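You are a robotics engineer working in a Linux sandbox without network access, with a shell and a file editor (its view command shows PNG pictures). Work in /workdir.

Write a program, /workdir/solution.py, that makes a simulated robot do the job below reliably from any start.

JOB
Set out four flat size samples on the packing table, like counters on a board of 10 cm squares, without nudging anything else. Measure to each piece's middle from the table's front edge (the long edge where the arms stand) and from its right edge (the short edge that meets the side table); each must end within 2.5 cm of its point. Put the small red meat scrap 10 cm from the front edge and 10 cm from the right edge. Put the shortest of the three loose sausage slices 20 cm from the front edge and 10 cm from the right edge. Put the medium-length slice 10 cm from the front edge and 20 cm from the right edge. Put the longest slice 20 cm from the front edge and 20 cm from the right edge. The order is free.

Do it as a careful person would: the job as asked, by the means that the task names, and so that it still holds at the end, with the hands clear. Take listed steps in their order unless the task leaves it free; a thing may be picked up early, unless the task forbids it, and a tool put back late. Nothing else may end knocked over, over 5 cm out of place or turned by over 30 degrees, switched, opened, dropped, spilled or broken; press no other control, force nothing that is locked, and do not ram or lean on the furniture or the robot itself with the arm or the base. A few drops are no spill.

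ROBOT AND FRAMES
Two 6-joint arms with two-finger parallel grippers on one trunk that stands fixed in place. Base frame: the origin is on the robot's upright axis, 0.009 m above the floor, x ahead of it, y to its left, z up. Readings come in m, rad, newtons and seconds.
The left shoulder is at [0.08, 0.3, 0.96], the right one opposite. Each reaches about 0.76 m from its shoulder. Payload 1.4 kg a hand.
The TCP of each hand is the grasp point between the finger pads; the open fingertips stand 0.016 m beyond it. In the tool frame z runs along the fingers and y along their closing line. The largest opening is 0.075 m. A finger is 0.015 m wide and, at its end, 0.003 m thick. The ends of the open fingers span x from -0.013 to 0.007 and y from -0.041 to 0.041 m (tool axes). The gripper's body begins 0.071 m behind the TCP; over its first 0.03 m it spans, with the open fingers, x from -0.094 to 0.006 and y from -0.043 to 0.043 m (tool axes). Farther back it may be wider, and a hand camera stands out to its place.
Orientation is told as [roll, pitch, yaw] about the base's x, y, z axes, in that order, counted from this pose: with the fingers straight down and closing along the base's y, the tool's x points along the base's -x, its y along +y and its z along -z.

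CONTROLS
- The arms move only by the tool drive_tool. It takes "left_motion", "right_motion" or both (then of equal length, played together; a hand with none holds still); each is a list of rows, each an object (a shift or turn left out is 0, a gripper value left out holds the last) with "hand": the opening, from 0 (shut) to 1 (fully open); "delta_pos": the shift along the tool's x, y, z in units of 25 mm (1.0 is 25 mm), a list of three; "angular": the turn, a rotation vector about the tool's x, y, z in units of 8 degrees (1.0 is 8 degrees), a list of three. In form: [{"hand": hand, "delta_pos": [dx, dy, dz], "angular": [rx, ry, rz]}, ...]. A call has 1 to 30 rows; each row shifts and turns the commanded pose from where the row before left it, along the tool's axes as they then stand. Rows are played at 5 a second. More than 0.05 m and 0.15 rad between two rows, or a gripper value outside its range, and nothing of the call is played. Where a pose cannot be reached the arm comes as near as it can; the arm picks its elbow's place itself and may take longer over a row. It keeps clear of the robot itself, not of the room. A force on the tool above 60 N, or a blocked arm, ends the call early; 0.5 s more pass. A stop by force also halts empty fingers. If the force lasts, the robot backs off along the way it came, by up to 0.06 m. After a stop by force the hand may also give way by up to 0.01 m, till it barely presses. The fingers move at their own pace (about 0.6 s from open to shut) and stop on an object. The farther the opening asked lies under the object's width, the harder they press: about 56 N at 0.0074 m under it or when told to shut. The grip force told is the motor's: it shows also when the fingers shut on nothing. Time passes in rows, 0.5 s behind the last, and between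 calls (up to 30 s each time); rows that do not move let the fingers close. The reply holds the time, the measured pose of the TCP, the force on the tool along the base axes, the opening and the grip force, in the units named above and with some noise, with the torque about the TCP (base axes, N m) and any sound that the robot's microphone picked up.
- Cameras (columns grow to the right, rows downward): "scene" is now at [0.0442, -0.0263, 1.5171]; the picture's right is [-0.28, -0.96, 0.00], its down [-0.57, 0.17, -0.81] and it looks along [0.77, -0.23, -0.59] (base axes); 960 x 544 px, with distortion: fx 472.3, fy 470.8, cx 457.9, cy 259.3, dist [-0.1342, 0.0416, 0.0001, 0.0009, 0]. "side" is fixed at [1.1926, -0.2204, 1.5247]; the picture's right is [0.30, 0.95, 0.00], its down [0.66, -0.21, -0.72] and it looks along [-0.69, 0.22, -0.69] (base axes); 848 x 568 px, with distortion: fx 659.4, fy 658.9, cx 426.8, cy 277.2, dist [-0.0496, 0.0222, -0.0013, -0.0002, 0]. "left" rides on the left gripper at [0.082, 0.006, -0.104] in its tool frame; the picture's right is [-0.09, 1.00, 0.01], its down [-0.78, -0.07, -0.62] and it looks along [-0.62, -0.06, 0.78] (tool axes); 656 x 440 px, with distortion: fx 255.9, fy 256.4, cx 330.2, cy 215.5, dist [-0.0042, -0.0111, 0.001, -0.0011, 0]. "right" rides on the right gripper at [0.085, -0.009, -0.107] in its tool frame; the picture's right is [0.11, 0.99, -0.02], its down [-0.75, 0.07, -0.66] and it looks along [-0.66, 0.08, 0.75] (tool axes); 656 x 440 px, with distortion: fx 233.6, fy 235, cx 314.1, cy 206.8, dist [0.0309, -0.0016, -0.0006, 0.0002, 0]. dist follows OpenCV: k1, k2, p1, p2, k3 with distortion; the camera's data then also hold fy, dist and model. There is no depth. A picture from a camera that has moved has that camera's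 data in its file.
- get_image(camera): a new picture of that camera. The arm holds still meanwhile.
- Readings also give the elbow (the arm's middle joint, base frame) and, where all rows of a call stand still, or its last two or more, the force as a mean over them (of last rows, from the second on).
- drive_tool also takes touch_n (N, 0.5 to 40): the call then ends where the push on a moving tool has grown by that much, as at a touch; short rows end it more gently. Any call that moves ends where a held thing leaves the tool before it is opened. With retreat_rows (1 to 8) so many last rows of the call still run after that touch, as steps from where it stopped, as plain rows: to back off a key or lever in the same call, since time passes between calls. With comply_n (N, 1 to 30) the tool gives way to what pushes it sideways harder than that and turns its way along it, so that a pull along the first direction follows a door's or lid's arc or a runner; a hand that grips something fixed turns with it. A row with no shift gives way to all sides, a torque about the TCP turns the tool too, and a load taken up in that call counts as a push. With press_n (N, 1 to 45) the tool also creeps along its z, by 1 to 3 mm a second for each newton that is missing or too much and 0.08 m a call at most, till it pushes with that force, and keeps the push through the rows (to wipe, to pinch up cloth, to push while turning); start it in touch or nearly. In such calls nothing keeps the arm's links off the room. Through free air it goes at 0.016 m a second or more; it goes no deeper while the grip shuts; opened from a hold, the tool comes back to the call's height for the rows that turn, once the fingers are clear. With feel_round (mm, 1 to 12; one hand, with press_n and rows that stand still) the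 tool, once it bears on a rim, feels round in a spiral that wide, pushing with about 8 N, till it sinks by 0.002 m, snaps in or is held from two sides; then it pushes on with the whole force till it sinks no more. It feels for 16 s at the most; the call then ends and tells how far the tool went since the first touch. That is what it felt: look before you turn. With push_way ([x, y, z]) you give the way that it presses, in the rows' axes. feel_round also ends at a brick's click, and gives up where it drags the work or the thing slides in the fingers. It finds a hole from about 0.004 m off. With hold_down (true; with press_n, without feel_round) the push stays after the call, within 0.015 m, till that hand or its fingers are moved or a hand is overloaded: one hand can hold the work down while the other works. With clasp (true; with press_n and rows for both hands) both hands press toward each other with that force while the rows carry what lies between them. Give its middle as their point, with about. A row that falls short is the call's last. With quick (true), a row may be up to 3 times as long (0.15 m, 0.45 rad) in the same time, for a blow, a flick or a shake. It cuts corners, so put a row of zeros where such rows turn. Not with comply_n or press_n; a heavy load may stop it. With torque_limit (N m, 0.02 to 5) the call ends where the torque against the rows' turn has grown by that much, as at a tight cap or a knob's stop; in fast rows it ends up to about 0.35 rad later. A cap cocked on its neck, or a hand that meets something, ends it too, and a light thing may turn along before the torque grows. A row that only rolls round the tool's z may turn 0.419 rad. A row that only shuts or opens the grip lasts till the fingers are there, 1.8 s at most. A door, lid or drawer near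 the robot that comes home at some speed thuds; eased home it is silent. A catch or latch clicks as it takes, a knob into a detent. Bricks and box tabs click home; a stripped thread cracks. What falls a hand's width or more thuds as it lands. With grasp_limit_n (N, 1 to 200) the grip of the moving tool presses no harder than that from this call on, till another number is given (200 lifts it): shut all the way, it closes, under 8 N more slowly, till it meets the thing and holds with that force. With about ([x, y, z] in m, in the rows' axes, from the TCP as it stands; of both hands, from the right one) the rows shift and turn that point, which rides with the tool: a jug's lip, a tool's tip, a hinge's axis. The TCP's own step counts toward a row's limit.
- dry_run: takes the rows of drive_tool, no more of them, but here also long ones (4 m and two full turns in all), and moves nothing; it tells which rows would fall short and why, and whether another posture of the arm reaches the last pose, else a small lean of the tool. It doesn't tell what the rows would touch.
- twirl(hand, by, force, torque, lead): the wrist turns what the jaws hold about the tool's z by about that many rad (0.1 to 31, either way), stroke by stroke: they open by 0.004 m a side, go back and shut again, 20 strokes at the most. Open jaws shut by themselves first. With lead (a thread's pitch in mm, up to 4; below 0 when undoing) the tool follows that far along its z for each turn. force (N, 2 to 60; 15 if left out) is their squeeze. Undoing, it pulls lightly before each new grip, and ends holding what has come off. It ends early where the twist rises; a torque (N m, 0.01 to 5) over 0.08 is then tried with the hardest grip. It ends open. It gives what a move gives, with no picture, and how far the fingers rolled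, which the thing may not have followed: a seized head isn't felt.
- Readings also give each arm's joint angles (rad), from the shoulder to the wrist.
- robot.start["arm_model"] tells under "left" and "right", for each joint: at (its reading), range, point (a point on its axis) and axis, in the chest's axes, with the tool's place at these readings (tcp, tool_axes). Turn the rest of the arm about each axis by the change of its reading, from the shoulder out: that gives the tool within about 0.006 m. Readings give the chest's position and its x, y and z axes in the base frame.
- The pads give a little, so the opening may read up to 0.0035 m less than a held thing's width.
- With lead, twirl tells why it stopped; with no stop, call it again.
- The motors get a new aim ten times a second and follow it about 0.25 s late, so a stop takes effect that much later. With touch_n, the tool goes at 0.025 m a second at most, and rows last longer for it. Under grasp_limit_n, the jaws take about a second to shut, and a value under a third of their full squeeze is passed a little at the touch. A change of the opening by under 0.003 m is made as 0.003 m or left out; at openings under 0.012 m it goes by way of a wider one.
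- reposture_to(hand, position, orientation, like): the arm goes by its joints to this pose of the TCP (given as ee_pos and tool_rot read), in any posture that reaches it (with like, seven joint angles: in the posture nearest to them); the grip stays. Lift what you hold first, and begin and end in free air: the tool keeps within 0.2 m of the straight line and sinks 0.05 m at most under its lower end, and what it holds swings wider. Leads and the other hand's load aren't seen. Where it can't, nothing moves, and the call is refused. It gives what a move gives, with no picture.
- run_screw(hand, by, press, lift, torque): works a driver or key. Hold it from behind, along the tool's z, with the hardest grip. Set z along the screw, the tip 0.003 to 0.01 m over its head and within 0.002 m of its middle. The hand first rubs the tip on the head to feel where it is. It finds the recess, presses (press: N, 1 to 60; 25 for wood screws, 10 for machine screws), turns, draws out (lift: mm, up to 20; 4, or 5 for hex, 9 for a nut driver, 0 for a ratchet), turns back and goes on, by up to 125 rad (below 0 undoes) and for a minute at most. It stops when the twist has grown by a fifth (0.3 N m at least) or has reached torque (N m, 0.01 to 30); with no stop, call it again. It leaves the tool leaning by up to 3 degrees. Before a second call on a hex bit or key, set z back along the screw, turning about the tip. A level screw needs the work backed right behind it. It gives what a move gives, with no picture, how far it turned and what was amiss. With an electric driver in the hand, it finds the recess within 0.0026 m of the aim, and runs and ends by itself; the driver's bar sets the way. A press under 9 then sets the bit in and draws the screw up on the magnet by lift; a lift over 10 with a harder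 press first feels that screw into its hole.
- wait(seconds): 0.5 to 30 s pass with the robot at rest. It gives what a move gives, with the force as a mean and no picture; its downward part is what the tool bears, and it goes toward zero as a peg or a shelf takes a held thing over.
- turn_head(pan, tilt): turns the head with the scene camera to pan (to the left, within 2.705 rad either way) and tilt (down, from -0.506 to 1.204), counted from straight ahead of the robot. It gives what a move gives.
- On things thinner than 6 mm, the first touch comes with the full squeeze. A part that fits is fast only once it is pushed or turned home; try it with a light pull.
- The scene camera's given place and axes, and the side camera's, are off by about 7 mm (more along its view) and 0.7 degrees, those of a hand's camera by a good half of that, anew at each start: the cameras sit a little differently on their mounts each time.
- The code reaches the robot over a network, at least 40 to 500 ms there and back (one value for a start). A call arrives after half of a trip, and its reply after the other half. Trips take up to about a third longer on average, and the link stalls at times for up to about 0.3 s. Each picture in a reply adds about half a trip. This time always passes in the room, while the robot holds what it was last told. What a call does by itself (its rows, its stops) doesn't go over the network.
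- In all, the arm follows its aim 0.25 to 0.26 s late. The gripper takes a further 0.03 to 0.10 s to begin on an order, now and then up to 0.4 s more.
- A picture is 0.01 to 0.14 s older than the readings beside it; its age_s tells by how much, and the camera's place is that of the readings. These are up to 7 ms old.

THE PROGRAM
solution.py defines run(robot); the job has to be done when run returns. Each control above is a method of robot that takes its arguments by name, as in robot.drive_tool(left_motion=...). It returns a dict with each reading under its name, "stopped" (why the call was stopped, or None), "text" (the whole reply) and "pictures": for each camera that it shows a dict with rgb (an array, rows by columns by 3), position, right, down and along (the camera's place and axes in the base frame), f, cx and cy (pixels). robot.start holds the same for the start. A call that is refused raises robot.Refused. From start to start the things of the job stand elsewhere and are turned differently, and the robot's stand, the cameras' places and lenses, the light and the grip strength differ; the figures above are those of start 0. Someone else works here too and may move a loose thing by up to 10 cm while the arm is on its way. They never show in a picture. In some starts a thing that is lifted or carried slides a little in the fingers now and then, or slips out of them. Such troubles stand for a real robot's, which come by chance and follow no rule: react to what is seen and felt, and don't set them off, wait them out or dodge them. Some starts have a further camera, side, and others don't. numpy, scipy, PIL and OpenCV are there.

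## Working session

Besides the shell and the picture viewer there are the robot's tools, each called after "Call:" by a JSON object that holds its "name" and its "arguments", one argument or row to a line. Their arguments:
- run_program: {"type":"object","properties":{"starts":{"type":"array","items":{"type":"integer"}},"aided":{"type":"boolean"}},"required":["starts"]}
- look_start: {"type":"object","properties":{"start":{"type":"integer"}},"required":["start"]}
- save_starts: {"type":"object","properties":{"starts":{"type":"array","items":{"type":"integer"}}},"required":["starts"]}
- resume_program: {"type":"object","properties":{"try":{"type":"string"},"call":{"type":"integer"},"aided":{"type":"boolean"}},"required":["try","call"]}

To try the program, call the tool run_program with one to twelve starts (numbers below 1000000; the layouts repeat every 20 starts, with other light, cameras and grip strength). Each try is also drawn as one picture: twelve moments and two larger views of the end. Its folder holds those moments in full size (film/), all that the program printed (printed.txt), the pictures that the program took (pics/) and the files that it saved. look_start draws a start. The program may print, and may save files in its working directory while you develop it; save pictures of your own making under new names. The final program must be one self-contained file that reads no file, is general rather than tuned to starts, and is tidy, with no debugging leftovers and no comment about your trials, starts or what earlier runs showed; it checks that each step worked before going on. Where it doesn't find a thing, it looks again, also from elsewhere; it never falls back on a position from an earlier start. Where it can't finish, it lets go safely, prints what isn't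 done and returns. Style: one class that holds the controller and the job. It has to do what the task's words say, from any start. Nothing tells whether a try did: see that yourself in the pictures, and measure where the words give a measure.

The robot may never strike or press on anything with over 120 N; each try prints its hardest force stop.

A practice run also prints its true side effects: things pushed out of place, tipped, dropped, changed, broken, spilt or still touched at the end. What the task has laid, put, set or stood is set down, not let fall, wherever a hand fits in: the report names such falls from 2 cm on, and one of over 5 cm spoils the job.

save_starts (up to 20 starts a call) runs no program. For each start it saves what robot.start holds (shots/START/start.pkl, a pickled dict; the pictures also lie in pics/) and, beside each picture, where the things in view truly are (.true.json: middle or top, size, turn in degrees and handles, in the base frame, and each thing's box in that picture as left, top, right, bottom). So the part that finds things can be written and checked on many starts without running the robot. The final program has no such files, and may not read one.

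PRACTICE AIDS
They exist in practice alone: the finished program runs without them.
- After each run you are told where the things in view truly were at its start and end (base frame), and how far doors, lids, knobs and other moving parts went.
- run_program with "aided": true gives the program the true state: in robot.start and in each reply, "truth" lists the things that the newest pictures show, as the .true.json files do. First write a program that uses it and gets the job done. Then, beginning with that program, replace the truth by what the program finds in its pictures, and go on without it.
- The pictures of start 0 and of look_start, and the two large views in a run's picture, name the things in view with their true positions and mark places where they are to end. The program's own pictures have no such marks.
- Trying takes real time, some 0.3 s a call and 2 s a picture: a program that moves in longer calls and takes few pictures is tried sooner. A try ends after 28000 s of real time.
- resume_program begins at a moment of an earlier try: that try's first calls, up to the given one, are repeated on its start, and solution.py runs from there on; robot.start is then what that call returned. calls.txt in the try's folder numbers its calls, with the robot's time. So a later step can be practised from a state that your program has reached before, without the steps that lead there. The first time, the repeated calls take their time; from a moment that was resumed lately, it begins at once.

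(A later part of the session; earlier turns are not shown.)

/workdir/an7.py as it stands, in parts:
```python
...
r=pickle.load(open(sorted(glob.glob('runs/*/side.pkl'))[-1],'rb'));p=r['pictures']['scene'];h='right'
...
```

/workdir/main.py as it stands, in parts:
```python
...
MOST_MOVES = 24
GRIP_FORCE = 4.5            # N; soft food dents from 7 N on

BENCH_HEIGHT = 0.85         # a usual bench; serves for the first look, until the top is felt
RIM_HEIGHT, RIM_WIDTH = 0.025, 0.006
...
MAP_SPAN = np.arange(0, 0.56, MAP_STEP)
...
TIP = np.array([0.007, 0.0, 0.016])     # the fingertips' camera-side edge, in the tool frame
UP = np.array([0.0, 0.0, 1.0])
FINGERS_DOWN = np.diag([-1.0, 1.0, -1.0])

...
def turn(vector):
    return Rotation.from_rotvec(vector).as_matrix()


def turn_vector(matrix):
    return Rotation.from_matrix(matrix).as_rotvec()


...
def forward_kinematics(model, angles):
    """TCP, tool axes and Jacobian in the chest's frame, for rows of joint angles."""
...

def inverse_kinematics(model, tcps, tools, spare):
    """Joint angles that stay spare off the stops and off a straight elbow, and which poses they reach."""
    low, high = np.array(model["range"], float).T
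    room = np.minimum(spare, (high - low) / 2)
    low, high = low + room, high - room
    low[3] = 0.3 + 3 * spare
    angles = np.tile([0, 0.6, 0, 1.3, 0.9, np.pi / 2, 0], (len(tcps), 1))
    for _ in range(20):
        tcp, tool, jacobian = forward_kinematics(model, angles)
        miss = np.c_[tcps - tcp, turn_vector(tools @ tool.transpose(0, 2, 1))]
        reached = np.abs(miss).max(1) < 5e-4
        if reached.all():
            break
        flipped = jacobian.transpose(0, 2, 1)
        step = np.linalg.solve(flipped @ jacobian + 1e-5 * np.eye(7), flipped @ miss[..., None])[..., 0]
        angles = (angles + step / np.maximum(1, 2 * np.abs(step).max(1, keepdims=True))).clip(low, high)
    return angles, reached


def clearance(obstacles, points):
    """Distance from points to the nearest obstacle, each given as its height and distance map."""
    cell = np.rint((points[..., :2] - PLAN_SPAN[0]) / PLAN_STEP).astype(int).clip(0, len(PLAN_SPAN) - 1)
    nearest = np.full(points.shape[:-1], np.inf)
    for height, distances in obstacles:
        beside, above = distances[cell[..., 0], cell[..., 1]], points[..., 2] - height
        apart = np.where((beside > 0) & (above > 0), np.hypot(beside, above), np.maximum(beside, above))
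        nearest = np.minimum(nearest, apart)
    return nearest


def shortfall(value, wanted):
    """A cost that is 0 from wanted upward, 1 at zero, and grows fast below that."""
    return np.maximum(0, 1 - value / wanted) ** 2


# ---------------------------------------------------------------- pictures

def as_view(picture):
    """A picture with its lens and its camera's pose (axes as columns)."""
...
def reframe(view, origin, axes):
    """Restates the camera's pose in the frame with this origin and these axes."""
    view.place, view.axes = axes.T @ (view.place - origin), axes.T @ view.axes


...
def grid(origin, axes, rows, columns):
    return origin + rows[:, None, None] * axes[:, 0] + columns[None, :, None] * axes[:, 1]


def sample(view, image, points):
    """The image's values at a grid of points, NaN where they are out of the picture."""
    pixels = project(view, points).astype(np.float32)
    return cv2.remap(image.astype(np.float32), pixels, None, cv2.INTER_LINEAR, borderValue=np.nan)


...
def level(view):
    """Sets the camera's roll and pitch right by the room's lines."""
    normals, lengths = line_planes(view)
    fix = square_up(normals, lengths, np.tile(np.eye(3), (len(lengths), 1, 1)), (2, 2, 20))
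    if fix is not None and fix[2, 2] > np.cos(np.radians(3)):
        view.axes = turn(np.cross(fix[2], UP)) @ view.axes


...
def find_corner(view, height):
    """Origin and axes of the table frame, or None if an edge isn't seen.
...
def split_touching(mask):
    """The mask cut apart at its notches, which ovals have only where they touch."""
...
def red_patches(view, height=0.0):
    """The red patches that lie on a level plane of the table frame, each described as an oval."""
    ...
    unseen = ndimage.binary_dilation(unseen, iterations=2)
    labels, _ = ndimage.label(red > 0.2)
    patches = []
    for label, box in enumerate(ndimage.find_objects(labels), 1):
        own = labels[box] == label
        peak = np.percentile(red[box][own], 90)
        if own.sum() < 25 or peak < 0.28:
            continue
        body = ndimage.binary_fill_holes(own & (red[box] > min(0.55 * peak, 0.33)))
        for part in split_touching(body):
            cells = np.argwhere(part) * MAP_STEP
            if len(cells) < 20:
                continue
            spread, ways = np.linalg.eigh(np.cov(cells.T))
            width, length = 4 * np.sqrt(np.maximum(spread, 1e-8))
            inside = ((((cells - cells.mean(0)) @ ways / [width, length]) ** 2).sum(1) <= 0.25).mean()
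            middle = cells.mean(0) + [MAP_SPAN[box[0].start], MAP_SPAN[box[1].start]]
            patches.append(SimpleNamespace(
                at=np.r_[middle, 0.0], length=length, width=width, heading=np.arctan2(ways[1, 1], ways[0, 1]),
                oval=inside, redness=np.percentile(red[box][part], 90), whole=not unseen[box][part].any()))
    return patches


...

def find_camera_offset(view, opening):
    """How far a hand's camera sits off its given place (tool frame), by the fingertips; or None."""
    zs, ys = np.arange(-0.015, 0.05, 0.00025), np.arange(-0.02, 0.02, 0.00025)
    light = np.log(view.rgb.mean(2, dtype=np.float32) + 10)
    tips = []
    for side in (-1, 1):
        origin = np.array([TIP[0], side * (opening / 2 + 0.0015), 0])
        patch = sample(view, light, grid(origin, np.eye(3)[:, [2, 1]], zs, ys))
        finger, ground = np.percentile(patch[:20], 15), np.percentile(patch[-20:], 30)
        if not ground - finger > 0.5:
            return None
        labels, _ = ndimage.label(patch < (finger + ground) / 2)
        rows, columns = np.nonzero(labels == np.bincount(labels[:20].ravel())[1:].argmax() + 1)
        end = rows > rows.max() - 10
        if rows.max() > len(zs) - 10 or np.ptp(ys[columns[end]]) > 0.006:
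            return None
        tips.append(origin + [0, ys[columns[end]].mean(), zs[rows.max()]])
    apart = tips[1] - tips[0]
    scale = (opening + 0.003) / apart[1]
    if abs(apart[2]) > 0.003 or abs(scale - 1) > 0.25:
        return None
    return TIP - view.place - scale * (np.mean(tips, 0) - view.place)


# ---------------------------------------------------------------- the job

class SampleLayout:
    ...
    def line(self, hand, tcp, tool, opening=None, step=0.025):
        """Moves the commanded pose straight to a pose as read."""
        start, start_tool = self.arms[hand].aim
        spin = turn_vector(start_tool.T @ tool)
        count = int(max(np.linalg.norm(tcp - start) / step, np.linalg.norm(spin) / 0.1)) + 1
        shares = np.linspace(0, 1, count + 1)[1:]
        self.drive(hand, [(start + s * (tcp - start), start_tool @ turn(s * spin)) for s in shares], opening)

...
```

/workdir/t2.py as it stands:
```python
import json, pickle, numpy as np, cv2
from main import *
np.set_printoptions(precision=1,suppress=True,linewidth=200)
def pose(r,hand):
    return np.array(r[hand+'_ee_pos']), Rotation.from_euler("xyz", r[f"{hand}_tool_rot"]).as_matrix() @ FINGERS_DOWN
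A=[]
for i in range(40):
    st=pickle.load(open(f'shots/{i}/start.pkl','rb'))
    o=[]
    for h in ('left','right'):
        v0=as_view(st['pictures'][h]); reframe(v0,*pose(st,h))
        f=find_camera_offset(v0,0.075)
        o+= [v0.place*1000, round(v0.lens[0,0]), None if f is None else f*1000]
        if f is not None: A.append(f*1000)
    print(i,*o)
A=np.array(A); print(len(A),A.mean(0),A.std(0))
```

View /tmp/m.png

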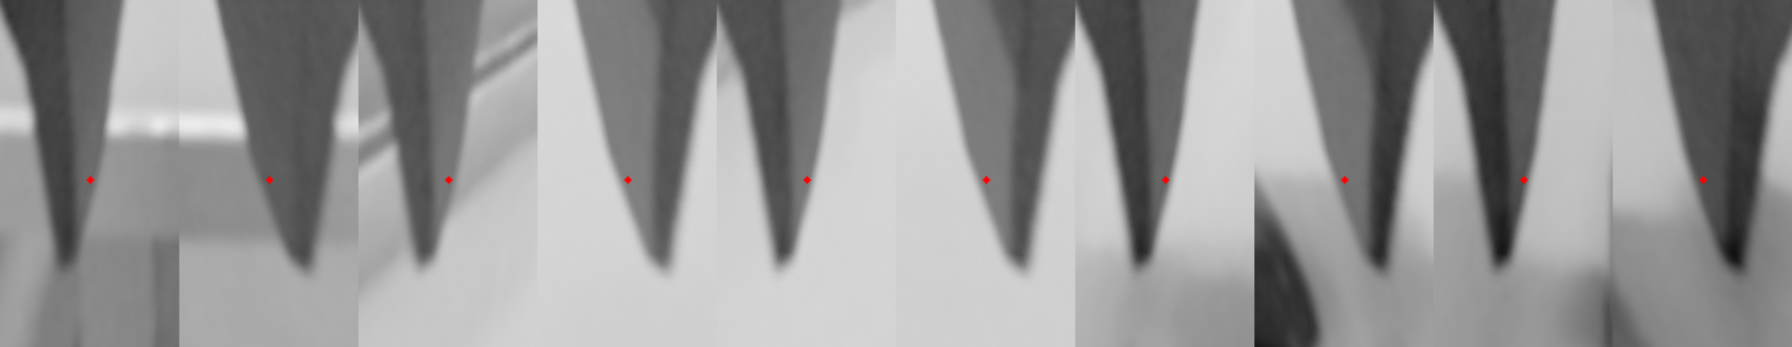

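```bash
cd /workdir && cat > t3.py <<'EOF'
import pickle, numpy as np
from main import *
np.set_printoptions(precision=1,suppress=True,linewidth=200)
img=np.full((600,1800,3),255,np.uint8)
for k,s in enumerate((0,3)):
    d=pickle.load(open(f'runs/009_start{s}/log.pkl','rb')); L=d['log']; m=d['model']; ch=d['chest']
    qc,ok=inverse_kinematics(m,np.array([l['aim'][0] for l in L])-ch,np.array([l['aim'][1] for l in L]),0.0)
    tools=Rotation.from_euler('xyz',[l['rot'] for l in L]).as_matrix()@FINGERS_DOWN
    qr,ok2=inverse_kinematics(m,np.array([l['pos'] for l in L])-ch,tools,0.0)
    q=np.array([l['q'] for l in L])
    print(ok.all(),ok2.all(),'read vs IK(read)',(q-qr).mean(0)*1000,(q-qr).std(0)*1000)
    print('creep',np.array([np.subtract(l['q2'],l['q']) for l in L if l['q2']]).std(0)*1000)
    lag=(qr-qc)[1:]; asked=qc[1:]-qr[:-1]
    for i,j in enumerate((0,1,3,4,5,6)):
        cx,cy=150+300*i,150+300*k
        for g in range(-30,31,10): cv2.line(img,(cx-140,cy+4*g),(cx+140,cy+4*g),(0,0,0) if g==0 else (210,210,210))
        for g in range(-60,61,20): cv2.line(img,(cx+2*g,cy-130),(cx+2*g,cy+130),(0,0,0) if g==0 else (210,210,210))
        for n,(a,l) in enumerate(zip(asked[:,j]*1000,lag[:,j]*1000)):
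            cv2.circle(img,(int(cx+2*np.clip(a,-70,70)),int(cy-4*l)),2,(0,0,255) if n<44 else (255,0,0),-1)
        cv2.putText(img,str(j),(cx-130,cy-120),0,0.6,(0,0,0))
cv2.imwrite('/tmp/m.png',img)
EOF
python3 t3.py
```

```text
True True read vs IK(read) [-0.2  0.2  0.   0.2 -0.4 -0.  -0.2] [0.6 0.9 0.  1.6 1.4 1.  0.8]
creep [0.9 0.8 0.  0.9 0.2 1.1 0.5]
True True read vs IK(read) [ 0.1  0.4  0.  -0.8  0.3 -0.1 -0.1] [0.7 1.  0.  1.4 1.4 1.1 1. ]
creep [0.4 0.8 0.  1.  0.6 0.8 0.4]
```

View /tmp/m.png

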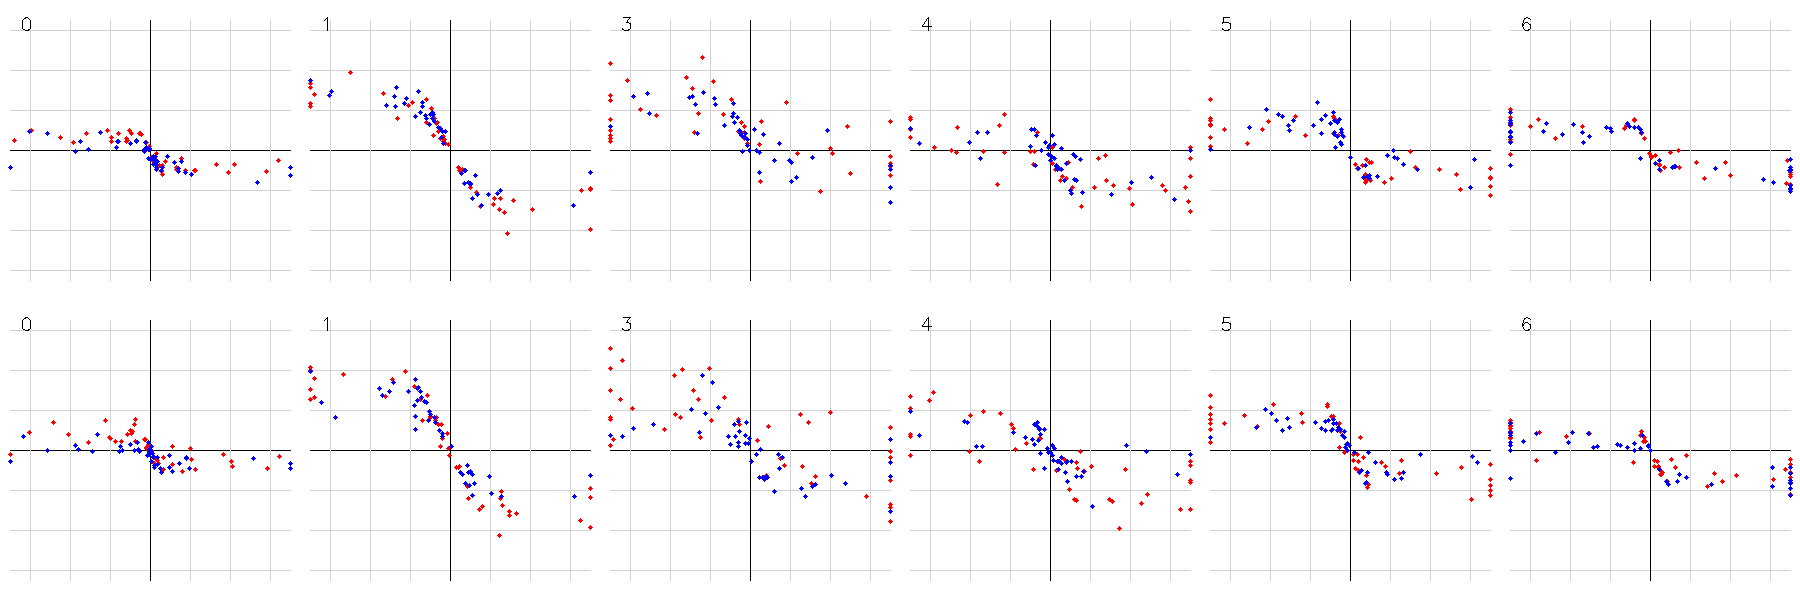

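```bash
cd /workdir && cat > t4.py <<'EOF'
import json, pickle, numpy as np, cv2, sys
from main import *
np.set_printoptions(precision=1,suppress=True,linewidth=200)
def load(p):
    d=json.load(open(p[:-4]+'.json')); d['rgb']=cv2.imread(p)[...,::-1]; return as_view(d)
if __name__=='__main__':
  out=[]
  for p in sys.argv[1:]:
    v=load(p); level(v); fr=find_corner(v,0.85); reframe(v,*fr)
    P=red_patches(v)
    for q in P: print(q.at[:2]*1000,'%.0fx%.0f oval %.2f red %.2f'%(q.length*1000,q.width*1000,q.oval,q.redness),q.whole)
    pts=grid(0.0036*UP,np.eye(3),MAP_SPAN,MAP_SPAN)
    im=np.dstack([sample(v,v.rgb[...,c],pts) for c in (2,1,0)])
    rgb = cv2.GaussianBlur(v.rgb.astype(np.float32), (0, 0), 0.6) + 8
    red = sample(v, np.log(rgb[..., 0] / rgb[..., 1]), pts); red=np.nan_to_num(red-np.nanmedian(red))
    im=np.uint8(np.nan_to_num(im))[:360,:450]; r=cv2.applyColorMap(np.uint8(np.clip(red*300,0,255)),cv2.COLORMAP_JET)[:360,:450]
    out.append(np.hstack([im,r]))
  cv2.imwrite('/tmp/m.png',cv2.resize(np.vstack(out),None,fx=2,fy=2))
EOF
python3 t4.py runs/007_start0/pics/011_scene.png
```

```text
[198.1 194.2] 14x10 oval 1.00 red 0.46 True
[212.2 294.9] 14x7 oval 0.90 red 0.59 True
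[260.3 297.5] 98x39 oval 0.97 red 0.64 True
[212.1 309.2] 12x8 oval 0.91 red 0.56 True
[276.5 188.3] 84x34 oval 0.98 red 0.72 True
[275.2  79.2] 55x23 oval 0.99 red 0.72 True
```

View /tmp/m.png

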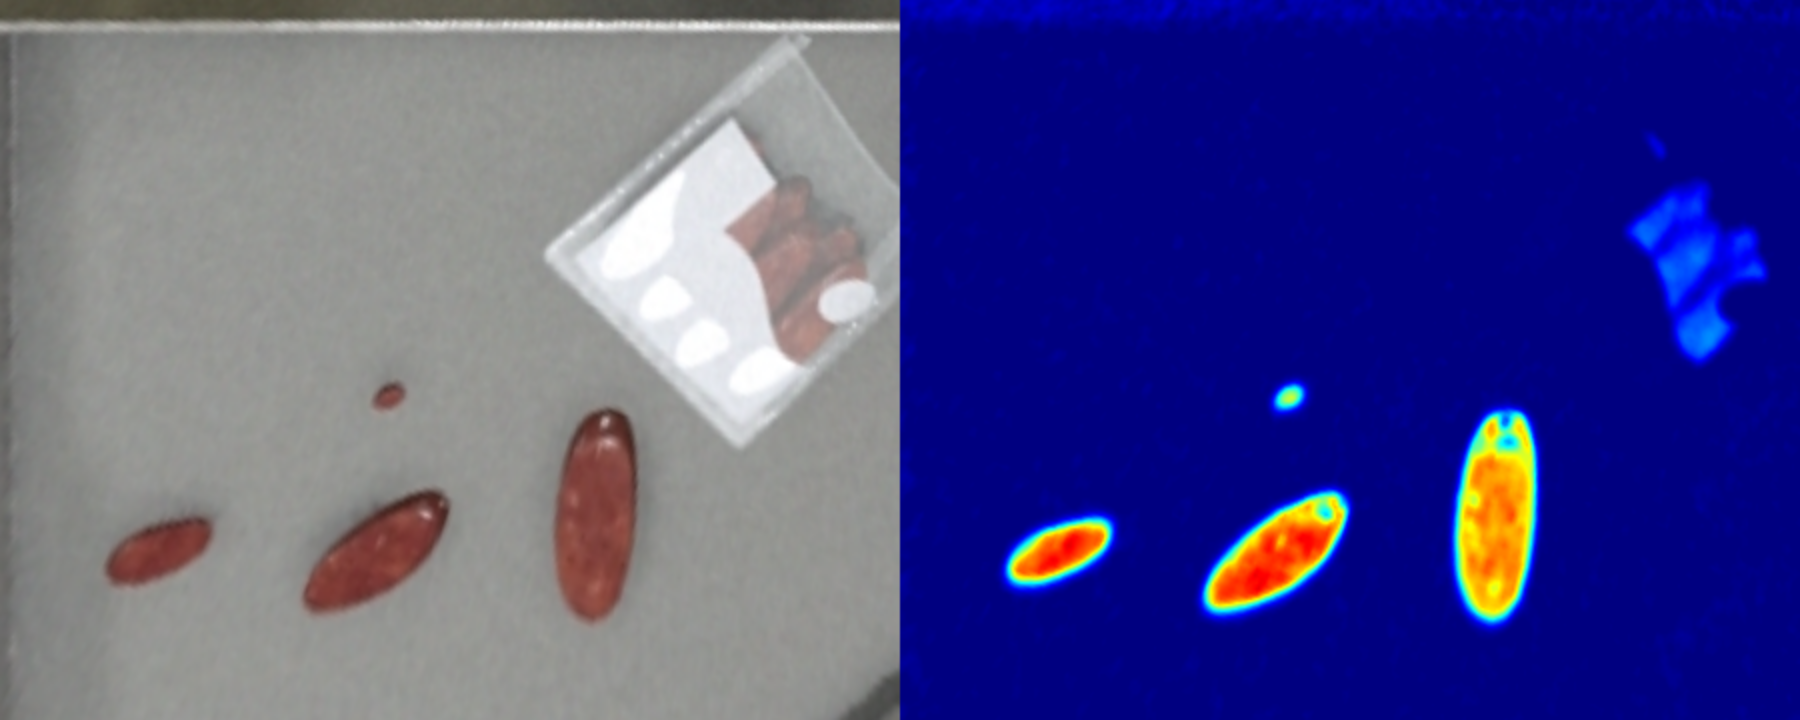

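```bash
cd /workdir && cp main.py main_v1.py && python3 - <<'EOF'
s=open('main.py').read()
head=s[:s.index("# ---------------------------------------------------------------- the job")]
open('head.py','w').write(head)
EOF
cat > t5.py <<'EOF'
import json, pickle, numpy as np, cv2, glob
from main import *
np.set_printoptions(precision=1,suppress=True,linewidth=200)
def pose(r,hand):
    return np.array(r[hand+'_ee_pos']), Rotation.from_euler("xyz", r[f"{hand}_tool_rot"]).as_matrix() @ FINGERS_DOWN
st=pickle.load(open('shots/0/start.pkl','rb'))
v0=as_view(st['pictures']['right']); reframe(v0,*pose(st,'right'))
for n,op in ((16,50),(25,50),(34,50),(43,75),(46,75),(66,75),(82,75),(99,75),(119,53.3),(122,61.3),(131,61.3),(151,66.7),(155,71.7),(167,71.7),(188,74.7),(191,74.7)):
    v0.rgb=np.ascontiguousarray(cv2.imread(f'runs/007_start0/pics/{n:03d}_right.png')[...,::-1])
    f=find_camera_offset(v0,op/1000); print(n,None if f is None else f*1000)
for f in sorted(glob.glob('runs/003_start*/h*.pkl')):
    d=pickle.load(open(f,'rb')); 
    if f.endswith('0/h0.pkl'): print(d.keys())
EOF
python3 t5.py; sed -n 1,30p an7.py
```

```text
16 [-7.9  0.4  0.7]
25 [-8.   0.4  0.9]
34 [-7.9  0.4  0.8]
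43 [-8.   0.3  0.8]
46 [-7.9  0.3  0.7]
66 None
82 None
99 None
119 [-8.1  0.3  0.8]
122 [-8.   0.4  0.5]
131 [-8.3  0.1  0.6]
151 None
155 [-7.9  0.3  0.4]
167 None
188 None
191 [-7.9  0.3  0.6]
dict_keys(['stopped', 'text', 'taken', 'truth', 'pictures', 'last'])
import pickle,glob
from vis import *
from base import DOWN
r=pickle.load(open(sorted(glob.glob('runs/*/side.pkl'))[-1],'rb'));p=r['pictures']['scene'];h='right'
v=as_view(p);L=r['last'];R=Rotation.from_euler('xyz',L[h+'_tool_rot']).as_matrix()@DOWN;t=np.array(L[h+'_ee_pos'])
xs=np.arange(-0.12,0.13,0.00025);zs=np.arange(-0.15,0.05,0.00025)
im=np.nan_to_num(sample(v,v.rgb,grid(t,R[:,[2,0]],zs,xs)))
im=(255*(im/255)**0.6).astype(np.uint8)[...,::-1].copy()
for z in np.arange(-0.14,0.05,0.02): im[np.abs(zs-z).argmin(),::6]=(0,255,0) if abs(z)>1e-4 else (0,0,255)
for y in np.arange(-0.1,0.13,0.02): im[::6,np.abs(xs-y).argmin()]=(0,255,0) if abs(y)>1e-4 else (0,0,255)
cv2.imwrite('z.png',im)
```

```bash
cd /workdir && python3 - <<'EOF'
s=open('main_v1.py').read()
def rep(a,b,cnt=1):
    global s
    assert s.count(a)>=1, a
    s=s.replace(a,b,cnt)
def cut(a,b,new):
    global s
    i=s.index(a); j=s.index(b,i); s=s[:i]+new+s[j:]

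rep('''GRIP_FORCE = 4.5            # N; soft food dents from 7 N on
''','''GRIP_FORCE = 4.5            # N; soft food dents from 7 N on
PINCH = 0.45                # the share of its width that the jaws leave a piece
''')
rep('''UP = np.array([0.0, 0.0, 1.0])
''','''FRICTION = np.array([4, 13, 0, 7, 4, 5, 5]) / 1000      # rad by which each joint trails its command
UP = np.array([0.0, 0.0, 1.0])
''')
cut('def inverse_kinematics','def clearance','''def inverse_kinematics(model, tcps, tools, spare):
    """Joint angles that stay spare off the stops and off a straight elbow, and which poses they reach.

    Where a pose is out of reach the hand leans rather than falls short.
    """
    low, high = np.array(model["range"], float).T
    room = np.minimum(spare, (high - low) / 2)
    low, high = low + room, high - room
    low[3] = 0.3 + 3 * spare
    weights = np.array([1, 1, 1, 0.2, 0.2, 0.2])[:, None]
    angles = np.tile([0, 0.6, 0, 1.3, 0.9, np.pi / 2, 0], (len(tcps), 1))
    for _ in range(20):
        tcp, tool, jacobian = forward_kinematics(model, angles)
        miss = weights * np.c_[tcps - tcp, turn_vector(tools @ tool.transpose(0, 2, 1))][..., None]
        reached = np.abs(miss).max((1, 2)) < 1e-4
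        if reached.all():
            break
        effect = (weights * jacobian).transpose(0, 2, 1)
        effect[np.where((effect @ miss)[..., 0] < 0, angles <= low, angles >= high)] = 0
        step = np.linalg.solve(effect @ effect.transpose(0, 2, 1) + 1e-5 * np.eye(7), effect @ miss)[..., 0]
        angles = (angles + step / np.maximum(1, 2 * np.abs(step).max(1, keepdims=True))).clip(low, high)
    return angles, reached


def between(start, end, count):
    """count poses (places, axes) in even steps after the pose start, up to the pose end."""
    share = np.linspace(0, 1, count + 1)[1:, None]
    return start[0] + share * (end[0] - start[0]), start[1] @ turn(share * turn_vector(start[1].T @ end[1]))


def steps_needed(start, end, stride, swivel):
    return int(max(np.linalg.norm(end[0] - start[0]) / stride,
                   np.linalg.norm(turn_vector(start[1].T @ end[1])) / swivel)) + 1


''')
rep('''        body = ndimage.binary_fill_holes(own & (red[box] > min(0.55 * peak, 0.33)))
        for part in split_touching(body):
''','''        body = np.pad(own & (red[box] > min(0.55 * peak, 0.33)), 4)
        parts = split_touching(ndimage.binary_fill_holes(ndimage.binary_closing(body, iterations=3))[4:-4, 4:-4])
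        for part in parts:
''')
rep('''oval=inside, redness=np.percentile(red[box][part], 90), whole=not unseen[box][part].any()))''',
'''oval=inside, redness=np.percentile(red[box][part], 90), whole=not unseen[box][part].any(),
                alone=len(parts) == 1, cells=cells - cells.mean(0) + middle))''')
cut('def find_camera_offset','# ---------------------------------------------------------------- the job','''def find_fingertip(view, light, side):
    """Where the dark finger at this y ends, as seen on the plane of its flat face; or None."""
    zs, ys = np.arange(-0.015, 0.05, 0.00025), np.arange(-0.02, 0.02, 0.00025)
    origin = np.array([TIP[0], side, 0])
    patch = sample(view, light, grid(origin, np.eye(3)[:, [2, 1]], zs, ys))
    for contrast in (0.7, 0.55, 0.4, 0.28):
        labels, _ = ndimage.label(patch < np.nanpercentile(patch[:20], 10) + contrast)
        rows, columns = np.nonzero(labels == np.bincount(labels[:20].ravel())[1:].argmax() + 1)
        end, neck = rows > rows.max() - 10, rows > rows.max() - 45
        if 50 < rows.max() < len(zs) - 10 and np.ptp(ys[columns[end]]) < 0.006 and np.ptp(ys[columns[neck]]) < 0.013:
            return origin + [0, ys[columns[end]].mean(), zs[rows.max()]]
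    return None


def find_camera_offset(view, opening):
    """How far a hand's camera sits off its given place (tool frame), by the fingertips; or None."""
    light = np.log(view.rgb.mean(2, dtype=np.float32) + 10)
    span = opening + 0.003
    tips = [find_fingertip(view, light, side * span / 2) for side in (-1, 1)]
    if any(tip is None for tip in tips):
        return None
    apart = tips[1] - tips[0]
    if abs(apart[2]) > 0.003 or abs(span / apart[1] - 1) > 0.2:
        return None
    return TIP - view.place - span / apart[1] * (np.mean(tips, 0) - view.place)


''')
open('main.py','w').write(s)
EOF
python3 t5.py; python3 t2.py | tail -42; python3 t4.py runs/007_start0/pics/011_scene.png runs/007_start0/pics/020_scene.png
```

```text
16 [-8.   0.4  0.5]
25 [-8.1  0.4  0.7]
34 [-8.   0.3  0.5]
43 [-8.1  0.3  0.7]
46 [-8.   0.3  0.6]
66 [-8.6  0.1  0.1]
82 [-8.2  0.2 -1. ]
99 [-8.5  0.2  0.2]
119 [-8.1  0.4  0.4]
122 [-8.2  0.4  0.3]
131 None
151 None
155 [-7.9  0.3  0.3]
167 None
188 [-8.1  0.2  0.9]
191 [-7.9  0.3  0.6]
dict_keys(['stopped', 'text', 'taken', 'truth', 'pictures', 'last'])
0 [  83.1    5.5 -103.6] 256 None [  83.9   -8.9 -106.8] 234 [-8.1  0.3 -0. ]
1 [  77.6    9.8 -103.6] 241 [-3.2  1.8  4. ] [  79.1  -12.5 -106.5] 266 None
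2 [  87.6    8.8 -106. ] 248 [ 0.3 -1.1  1.2] [  83.6   -7.3 -103. ] 271 [ 1.3  2.4 -2.2]
3 [  87.4    3.7 -107.3] 244 [-0.4  2.7  4.6] [  76.5   -6.8 -104.1] 248 None
4 [  84.6    1.2 -109.1] 248 [0.4 3.  2.8] [  79.9  -14.5 -107.9] 246 [-1.9 -2.9 -1.9]
5 [  81.1    9.  -108.2] 264 [ 0.5  0.9 -2.1] [  85.8   -5.  -106.6] 250 [ 0.9  4.2 -2. ]
6 [  78.4    9.5 -104.2] 228 [ 0.7  1.2 -0. ] [  81.6   -5.1 -106.4] 259 None
7 [  82.5    5.7 -104.3] 240 [-3.7 -0.   1.3] [  80.4   -5.4 -105. ] 267 [ 2.   1.3 -7.3]
8 [  85.3   11.7 -106.4] 294 [-3.2 -0.6  2.6] [  80.9  -14.  -105.2] 290 [ 3.4 -1.4 -1.8]
9 [  78.8    9.9 -104.7] 304 [ 3.5  1.7 -2.2] [  86.6   -4.8 -106.6] 258 None
10 [  83.4    3.7 -105. ] 218 [-1.1  0.8  3.6] [  81.2  -14.1 -108.3] 290 None
11 [  77.9    5.5 -104. ] 270 [0.8 2.9 6.2] [  84.9  -12.9 -108.8] 277 [ 3.  -3.7  0.7]
12 [  84.1   10.6 -108. ] 250 [-2.5  1.9  0.1] [  81.4   -4.2 -103.2] 242 None
13 [  86.3   12.4 -104. ] 244 [-6.3  0.9 -4.8] [  81.7   -9.  -103.4] 320 None
14 [  79.2   13.4 -106.3] 268 None [  80.4   -2.7 -104.1] 236 None
15 [  84.7    4.4 -109.5] 273 [ 4.5 -1.   0.4] [  81.1   -6.6 -103. ] 230 [4.  6.3 2.7]
16 [  85.5   12.9 -104.8] 243 [-0.4  1.   1.7] [  79.8   -9.  -107.6] 242 [-1.6  0.5  6.5]
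17 [  82.4    8.2 -105.5] 272 [ 4.7  5.5 -1.8] [  80.6   -2.4 -106.6] 298 None
18 [  81.1    8.1 -104.5] 242 [ 0.5 -3.   7.7] [  78.3   -3.6 -106.9] 256 None
19 [  83.8    6.6 -106.4] 254 [ 9.1 -0.9 -5.6] [  81.9   -4.4 -103. ] 295 [-4.4  5.1  2.6]
20 [  81.2   12.9 -102.5] 230 [ 6.3  6.  -9.9] [  87.2  -12.8 -108.6] 272 [ 3.2 -0.6  4.8]
21 [  84.2   11.6 -104.2] 259 [ 1.1 -0.3  0.6] [  82.9  -12.8 -105. ] 248 [2.3 0.7 0.4]
22 [  82.8    8.3 -109.1] 217 [-1.8  0.4  1.8] [  85.8   -6.5 -108.7] 287 [ 3.6 -2.8 -3.3]
23 [  83.    11.7 -104.5] 279 [-1.6 -4.2  8.3] [  85.5  -13.6 -104.7] 287 [ 7.8 -1.1 -4.5]
24 [  85.6    8.1 -109.7] 269 [ 3.  -3.4  6.6] [  84.3  -13.9 -107.3] 243 [ 5.5 -0.5  0.1]
25 [  87.8    9.2 -107.9] 242 [-0.3  5.7 -0.3] [  87.6  -11.4 -108. ] 279 [ 6.4  1.5 -2. ]
26 [  82.3    9.5 -103.4] 239 [-0.  -2.2 -2. ] [  78.3   -2.6 -107. ] 226 None
27 [  85.4   10.8 -109. ] 252 [ 1.8 -2.1  1. ] [  84.    -7.3 -108.7] 266 [ 3.6  1.6 -3.8]
28 [  83.9    9.4 -108.9] 238 [0.7 0.5 3. ] [  81.5   -3.9 -108.4] 257 [-0.   4.8 -1.6]
29 [  86.7    2.6 -104.9] 269 [ 3.5  0.8 -6.2] [  82.1  -10.8 -108.9] 294 None
30 [  83.9    6.5 -105.8] 249 [-1.   3.4  0.9] [  84.7  -10.9 -106.5] 232 None
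31 [  80.7    9.3 -105.7] 274 [-4.2  3.9  5.7] [  81.7   -3.1 -107. ] 250 [ 8.6  3.1 -6.4]
32 [  83.9    7.2 -103.7] 283 [ 0.4  0.7 -9.1] [  84.2  -13.7 -108. ] 264 None
33 [  85.4    6.3 -105. ] 274 [-3.9 -2.2  4.9] [  82.7   -8.6 -107.9] 229 [ 2.6 -1.3 -5. ]
34 [  86.3    7.2 -104.1] 235 [ 0.   0.1 -6.3] [  81.4  -11.1 -103.5] 216 None
35 [  83.1    6.  -104.2] 310 [ 5.3  1.9 -4.3] [  83.9  -13.7 -103. ] 250 [-1.  -3.2 -0.9]
36 [  79.4   13.5 -105.9] 233 [-2.6 -2.2  8.4] [  79.1   -5.8 -108. ] 234 [-2.2 -2.5  7.3]
37 [  82.4    9.  -108.5] 230 [-1.  -1.1  1.5] [  84.3  -11.3 -104.7] 260 None
38 [  86.7   11.2 -109.5] 242 [ 2.5 -2.5  4.6] [  77.8   -8.7 -106.8] 262 [10.6 -0.9 -8.5]
39 [  82.5    2.5 -107.1] 244 [ 3.8 -1.5 -2.7] [  80.1   -6.7 -107.4] 273 [-1.6  3.   7.6]
62 [1.  0.5 0.1] [3.7 2.6 4.5]
[198.1 194.2] 14x10 oval 1.00 red 0.46 True
[259.  297.4] 102x39 oval 0.98 red 0.64 True
[213.3 309.9] 18x7 oval 0.90 red 0.56 True
[276.5 188.3] 84x34 oval 0.98 red 0.72 True
[275.2  79.2] 55x23 oval 0.99 red 0.72 True
[198.2 194.2] 14x10 oval 0.99 red 0.46 True
[259.1 297.4] 102x39 oval 0.98 red 0.63 True
[214.1 310.2] 18x8 oval 0.91 red 0.57 True
[276.5 188.3] 84x34 oval 0.98 red 0.73 True
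[275.4  78.8] 55x24 oval 0.99 red 0.72 True
```

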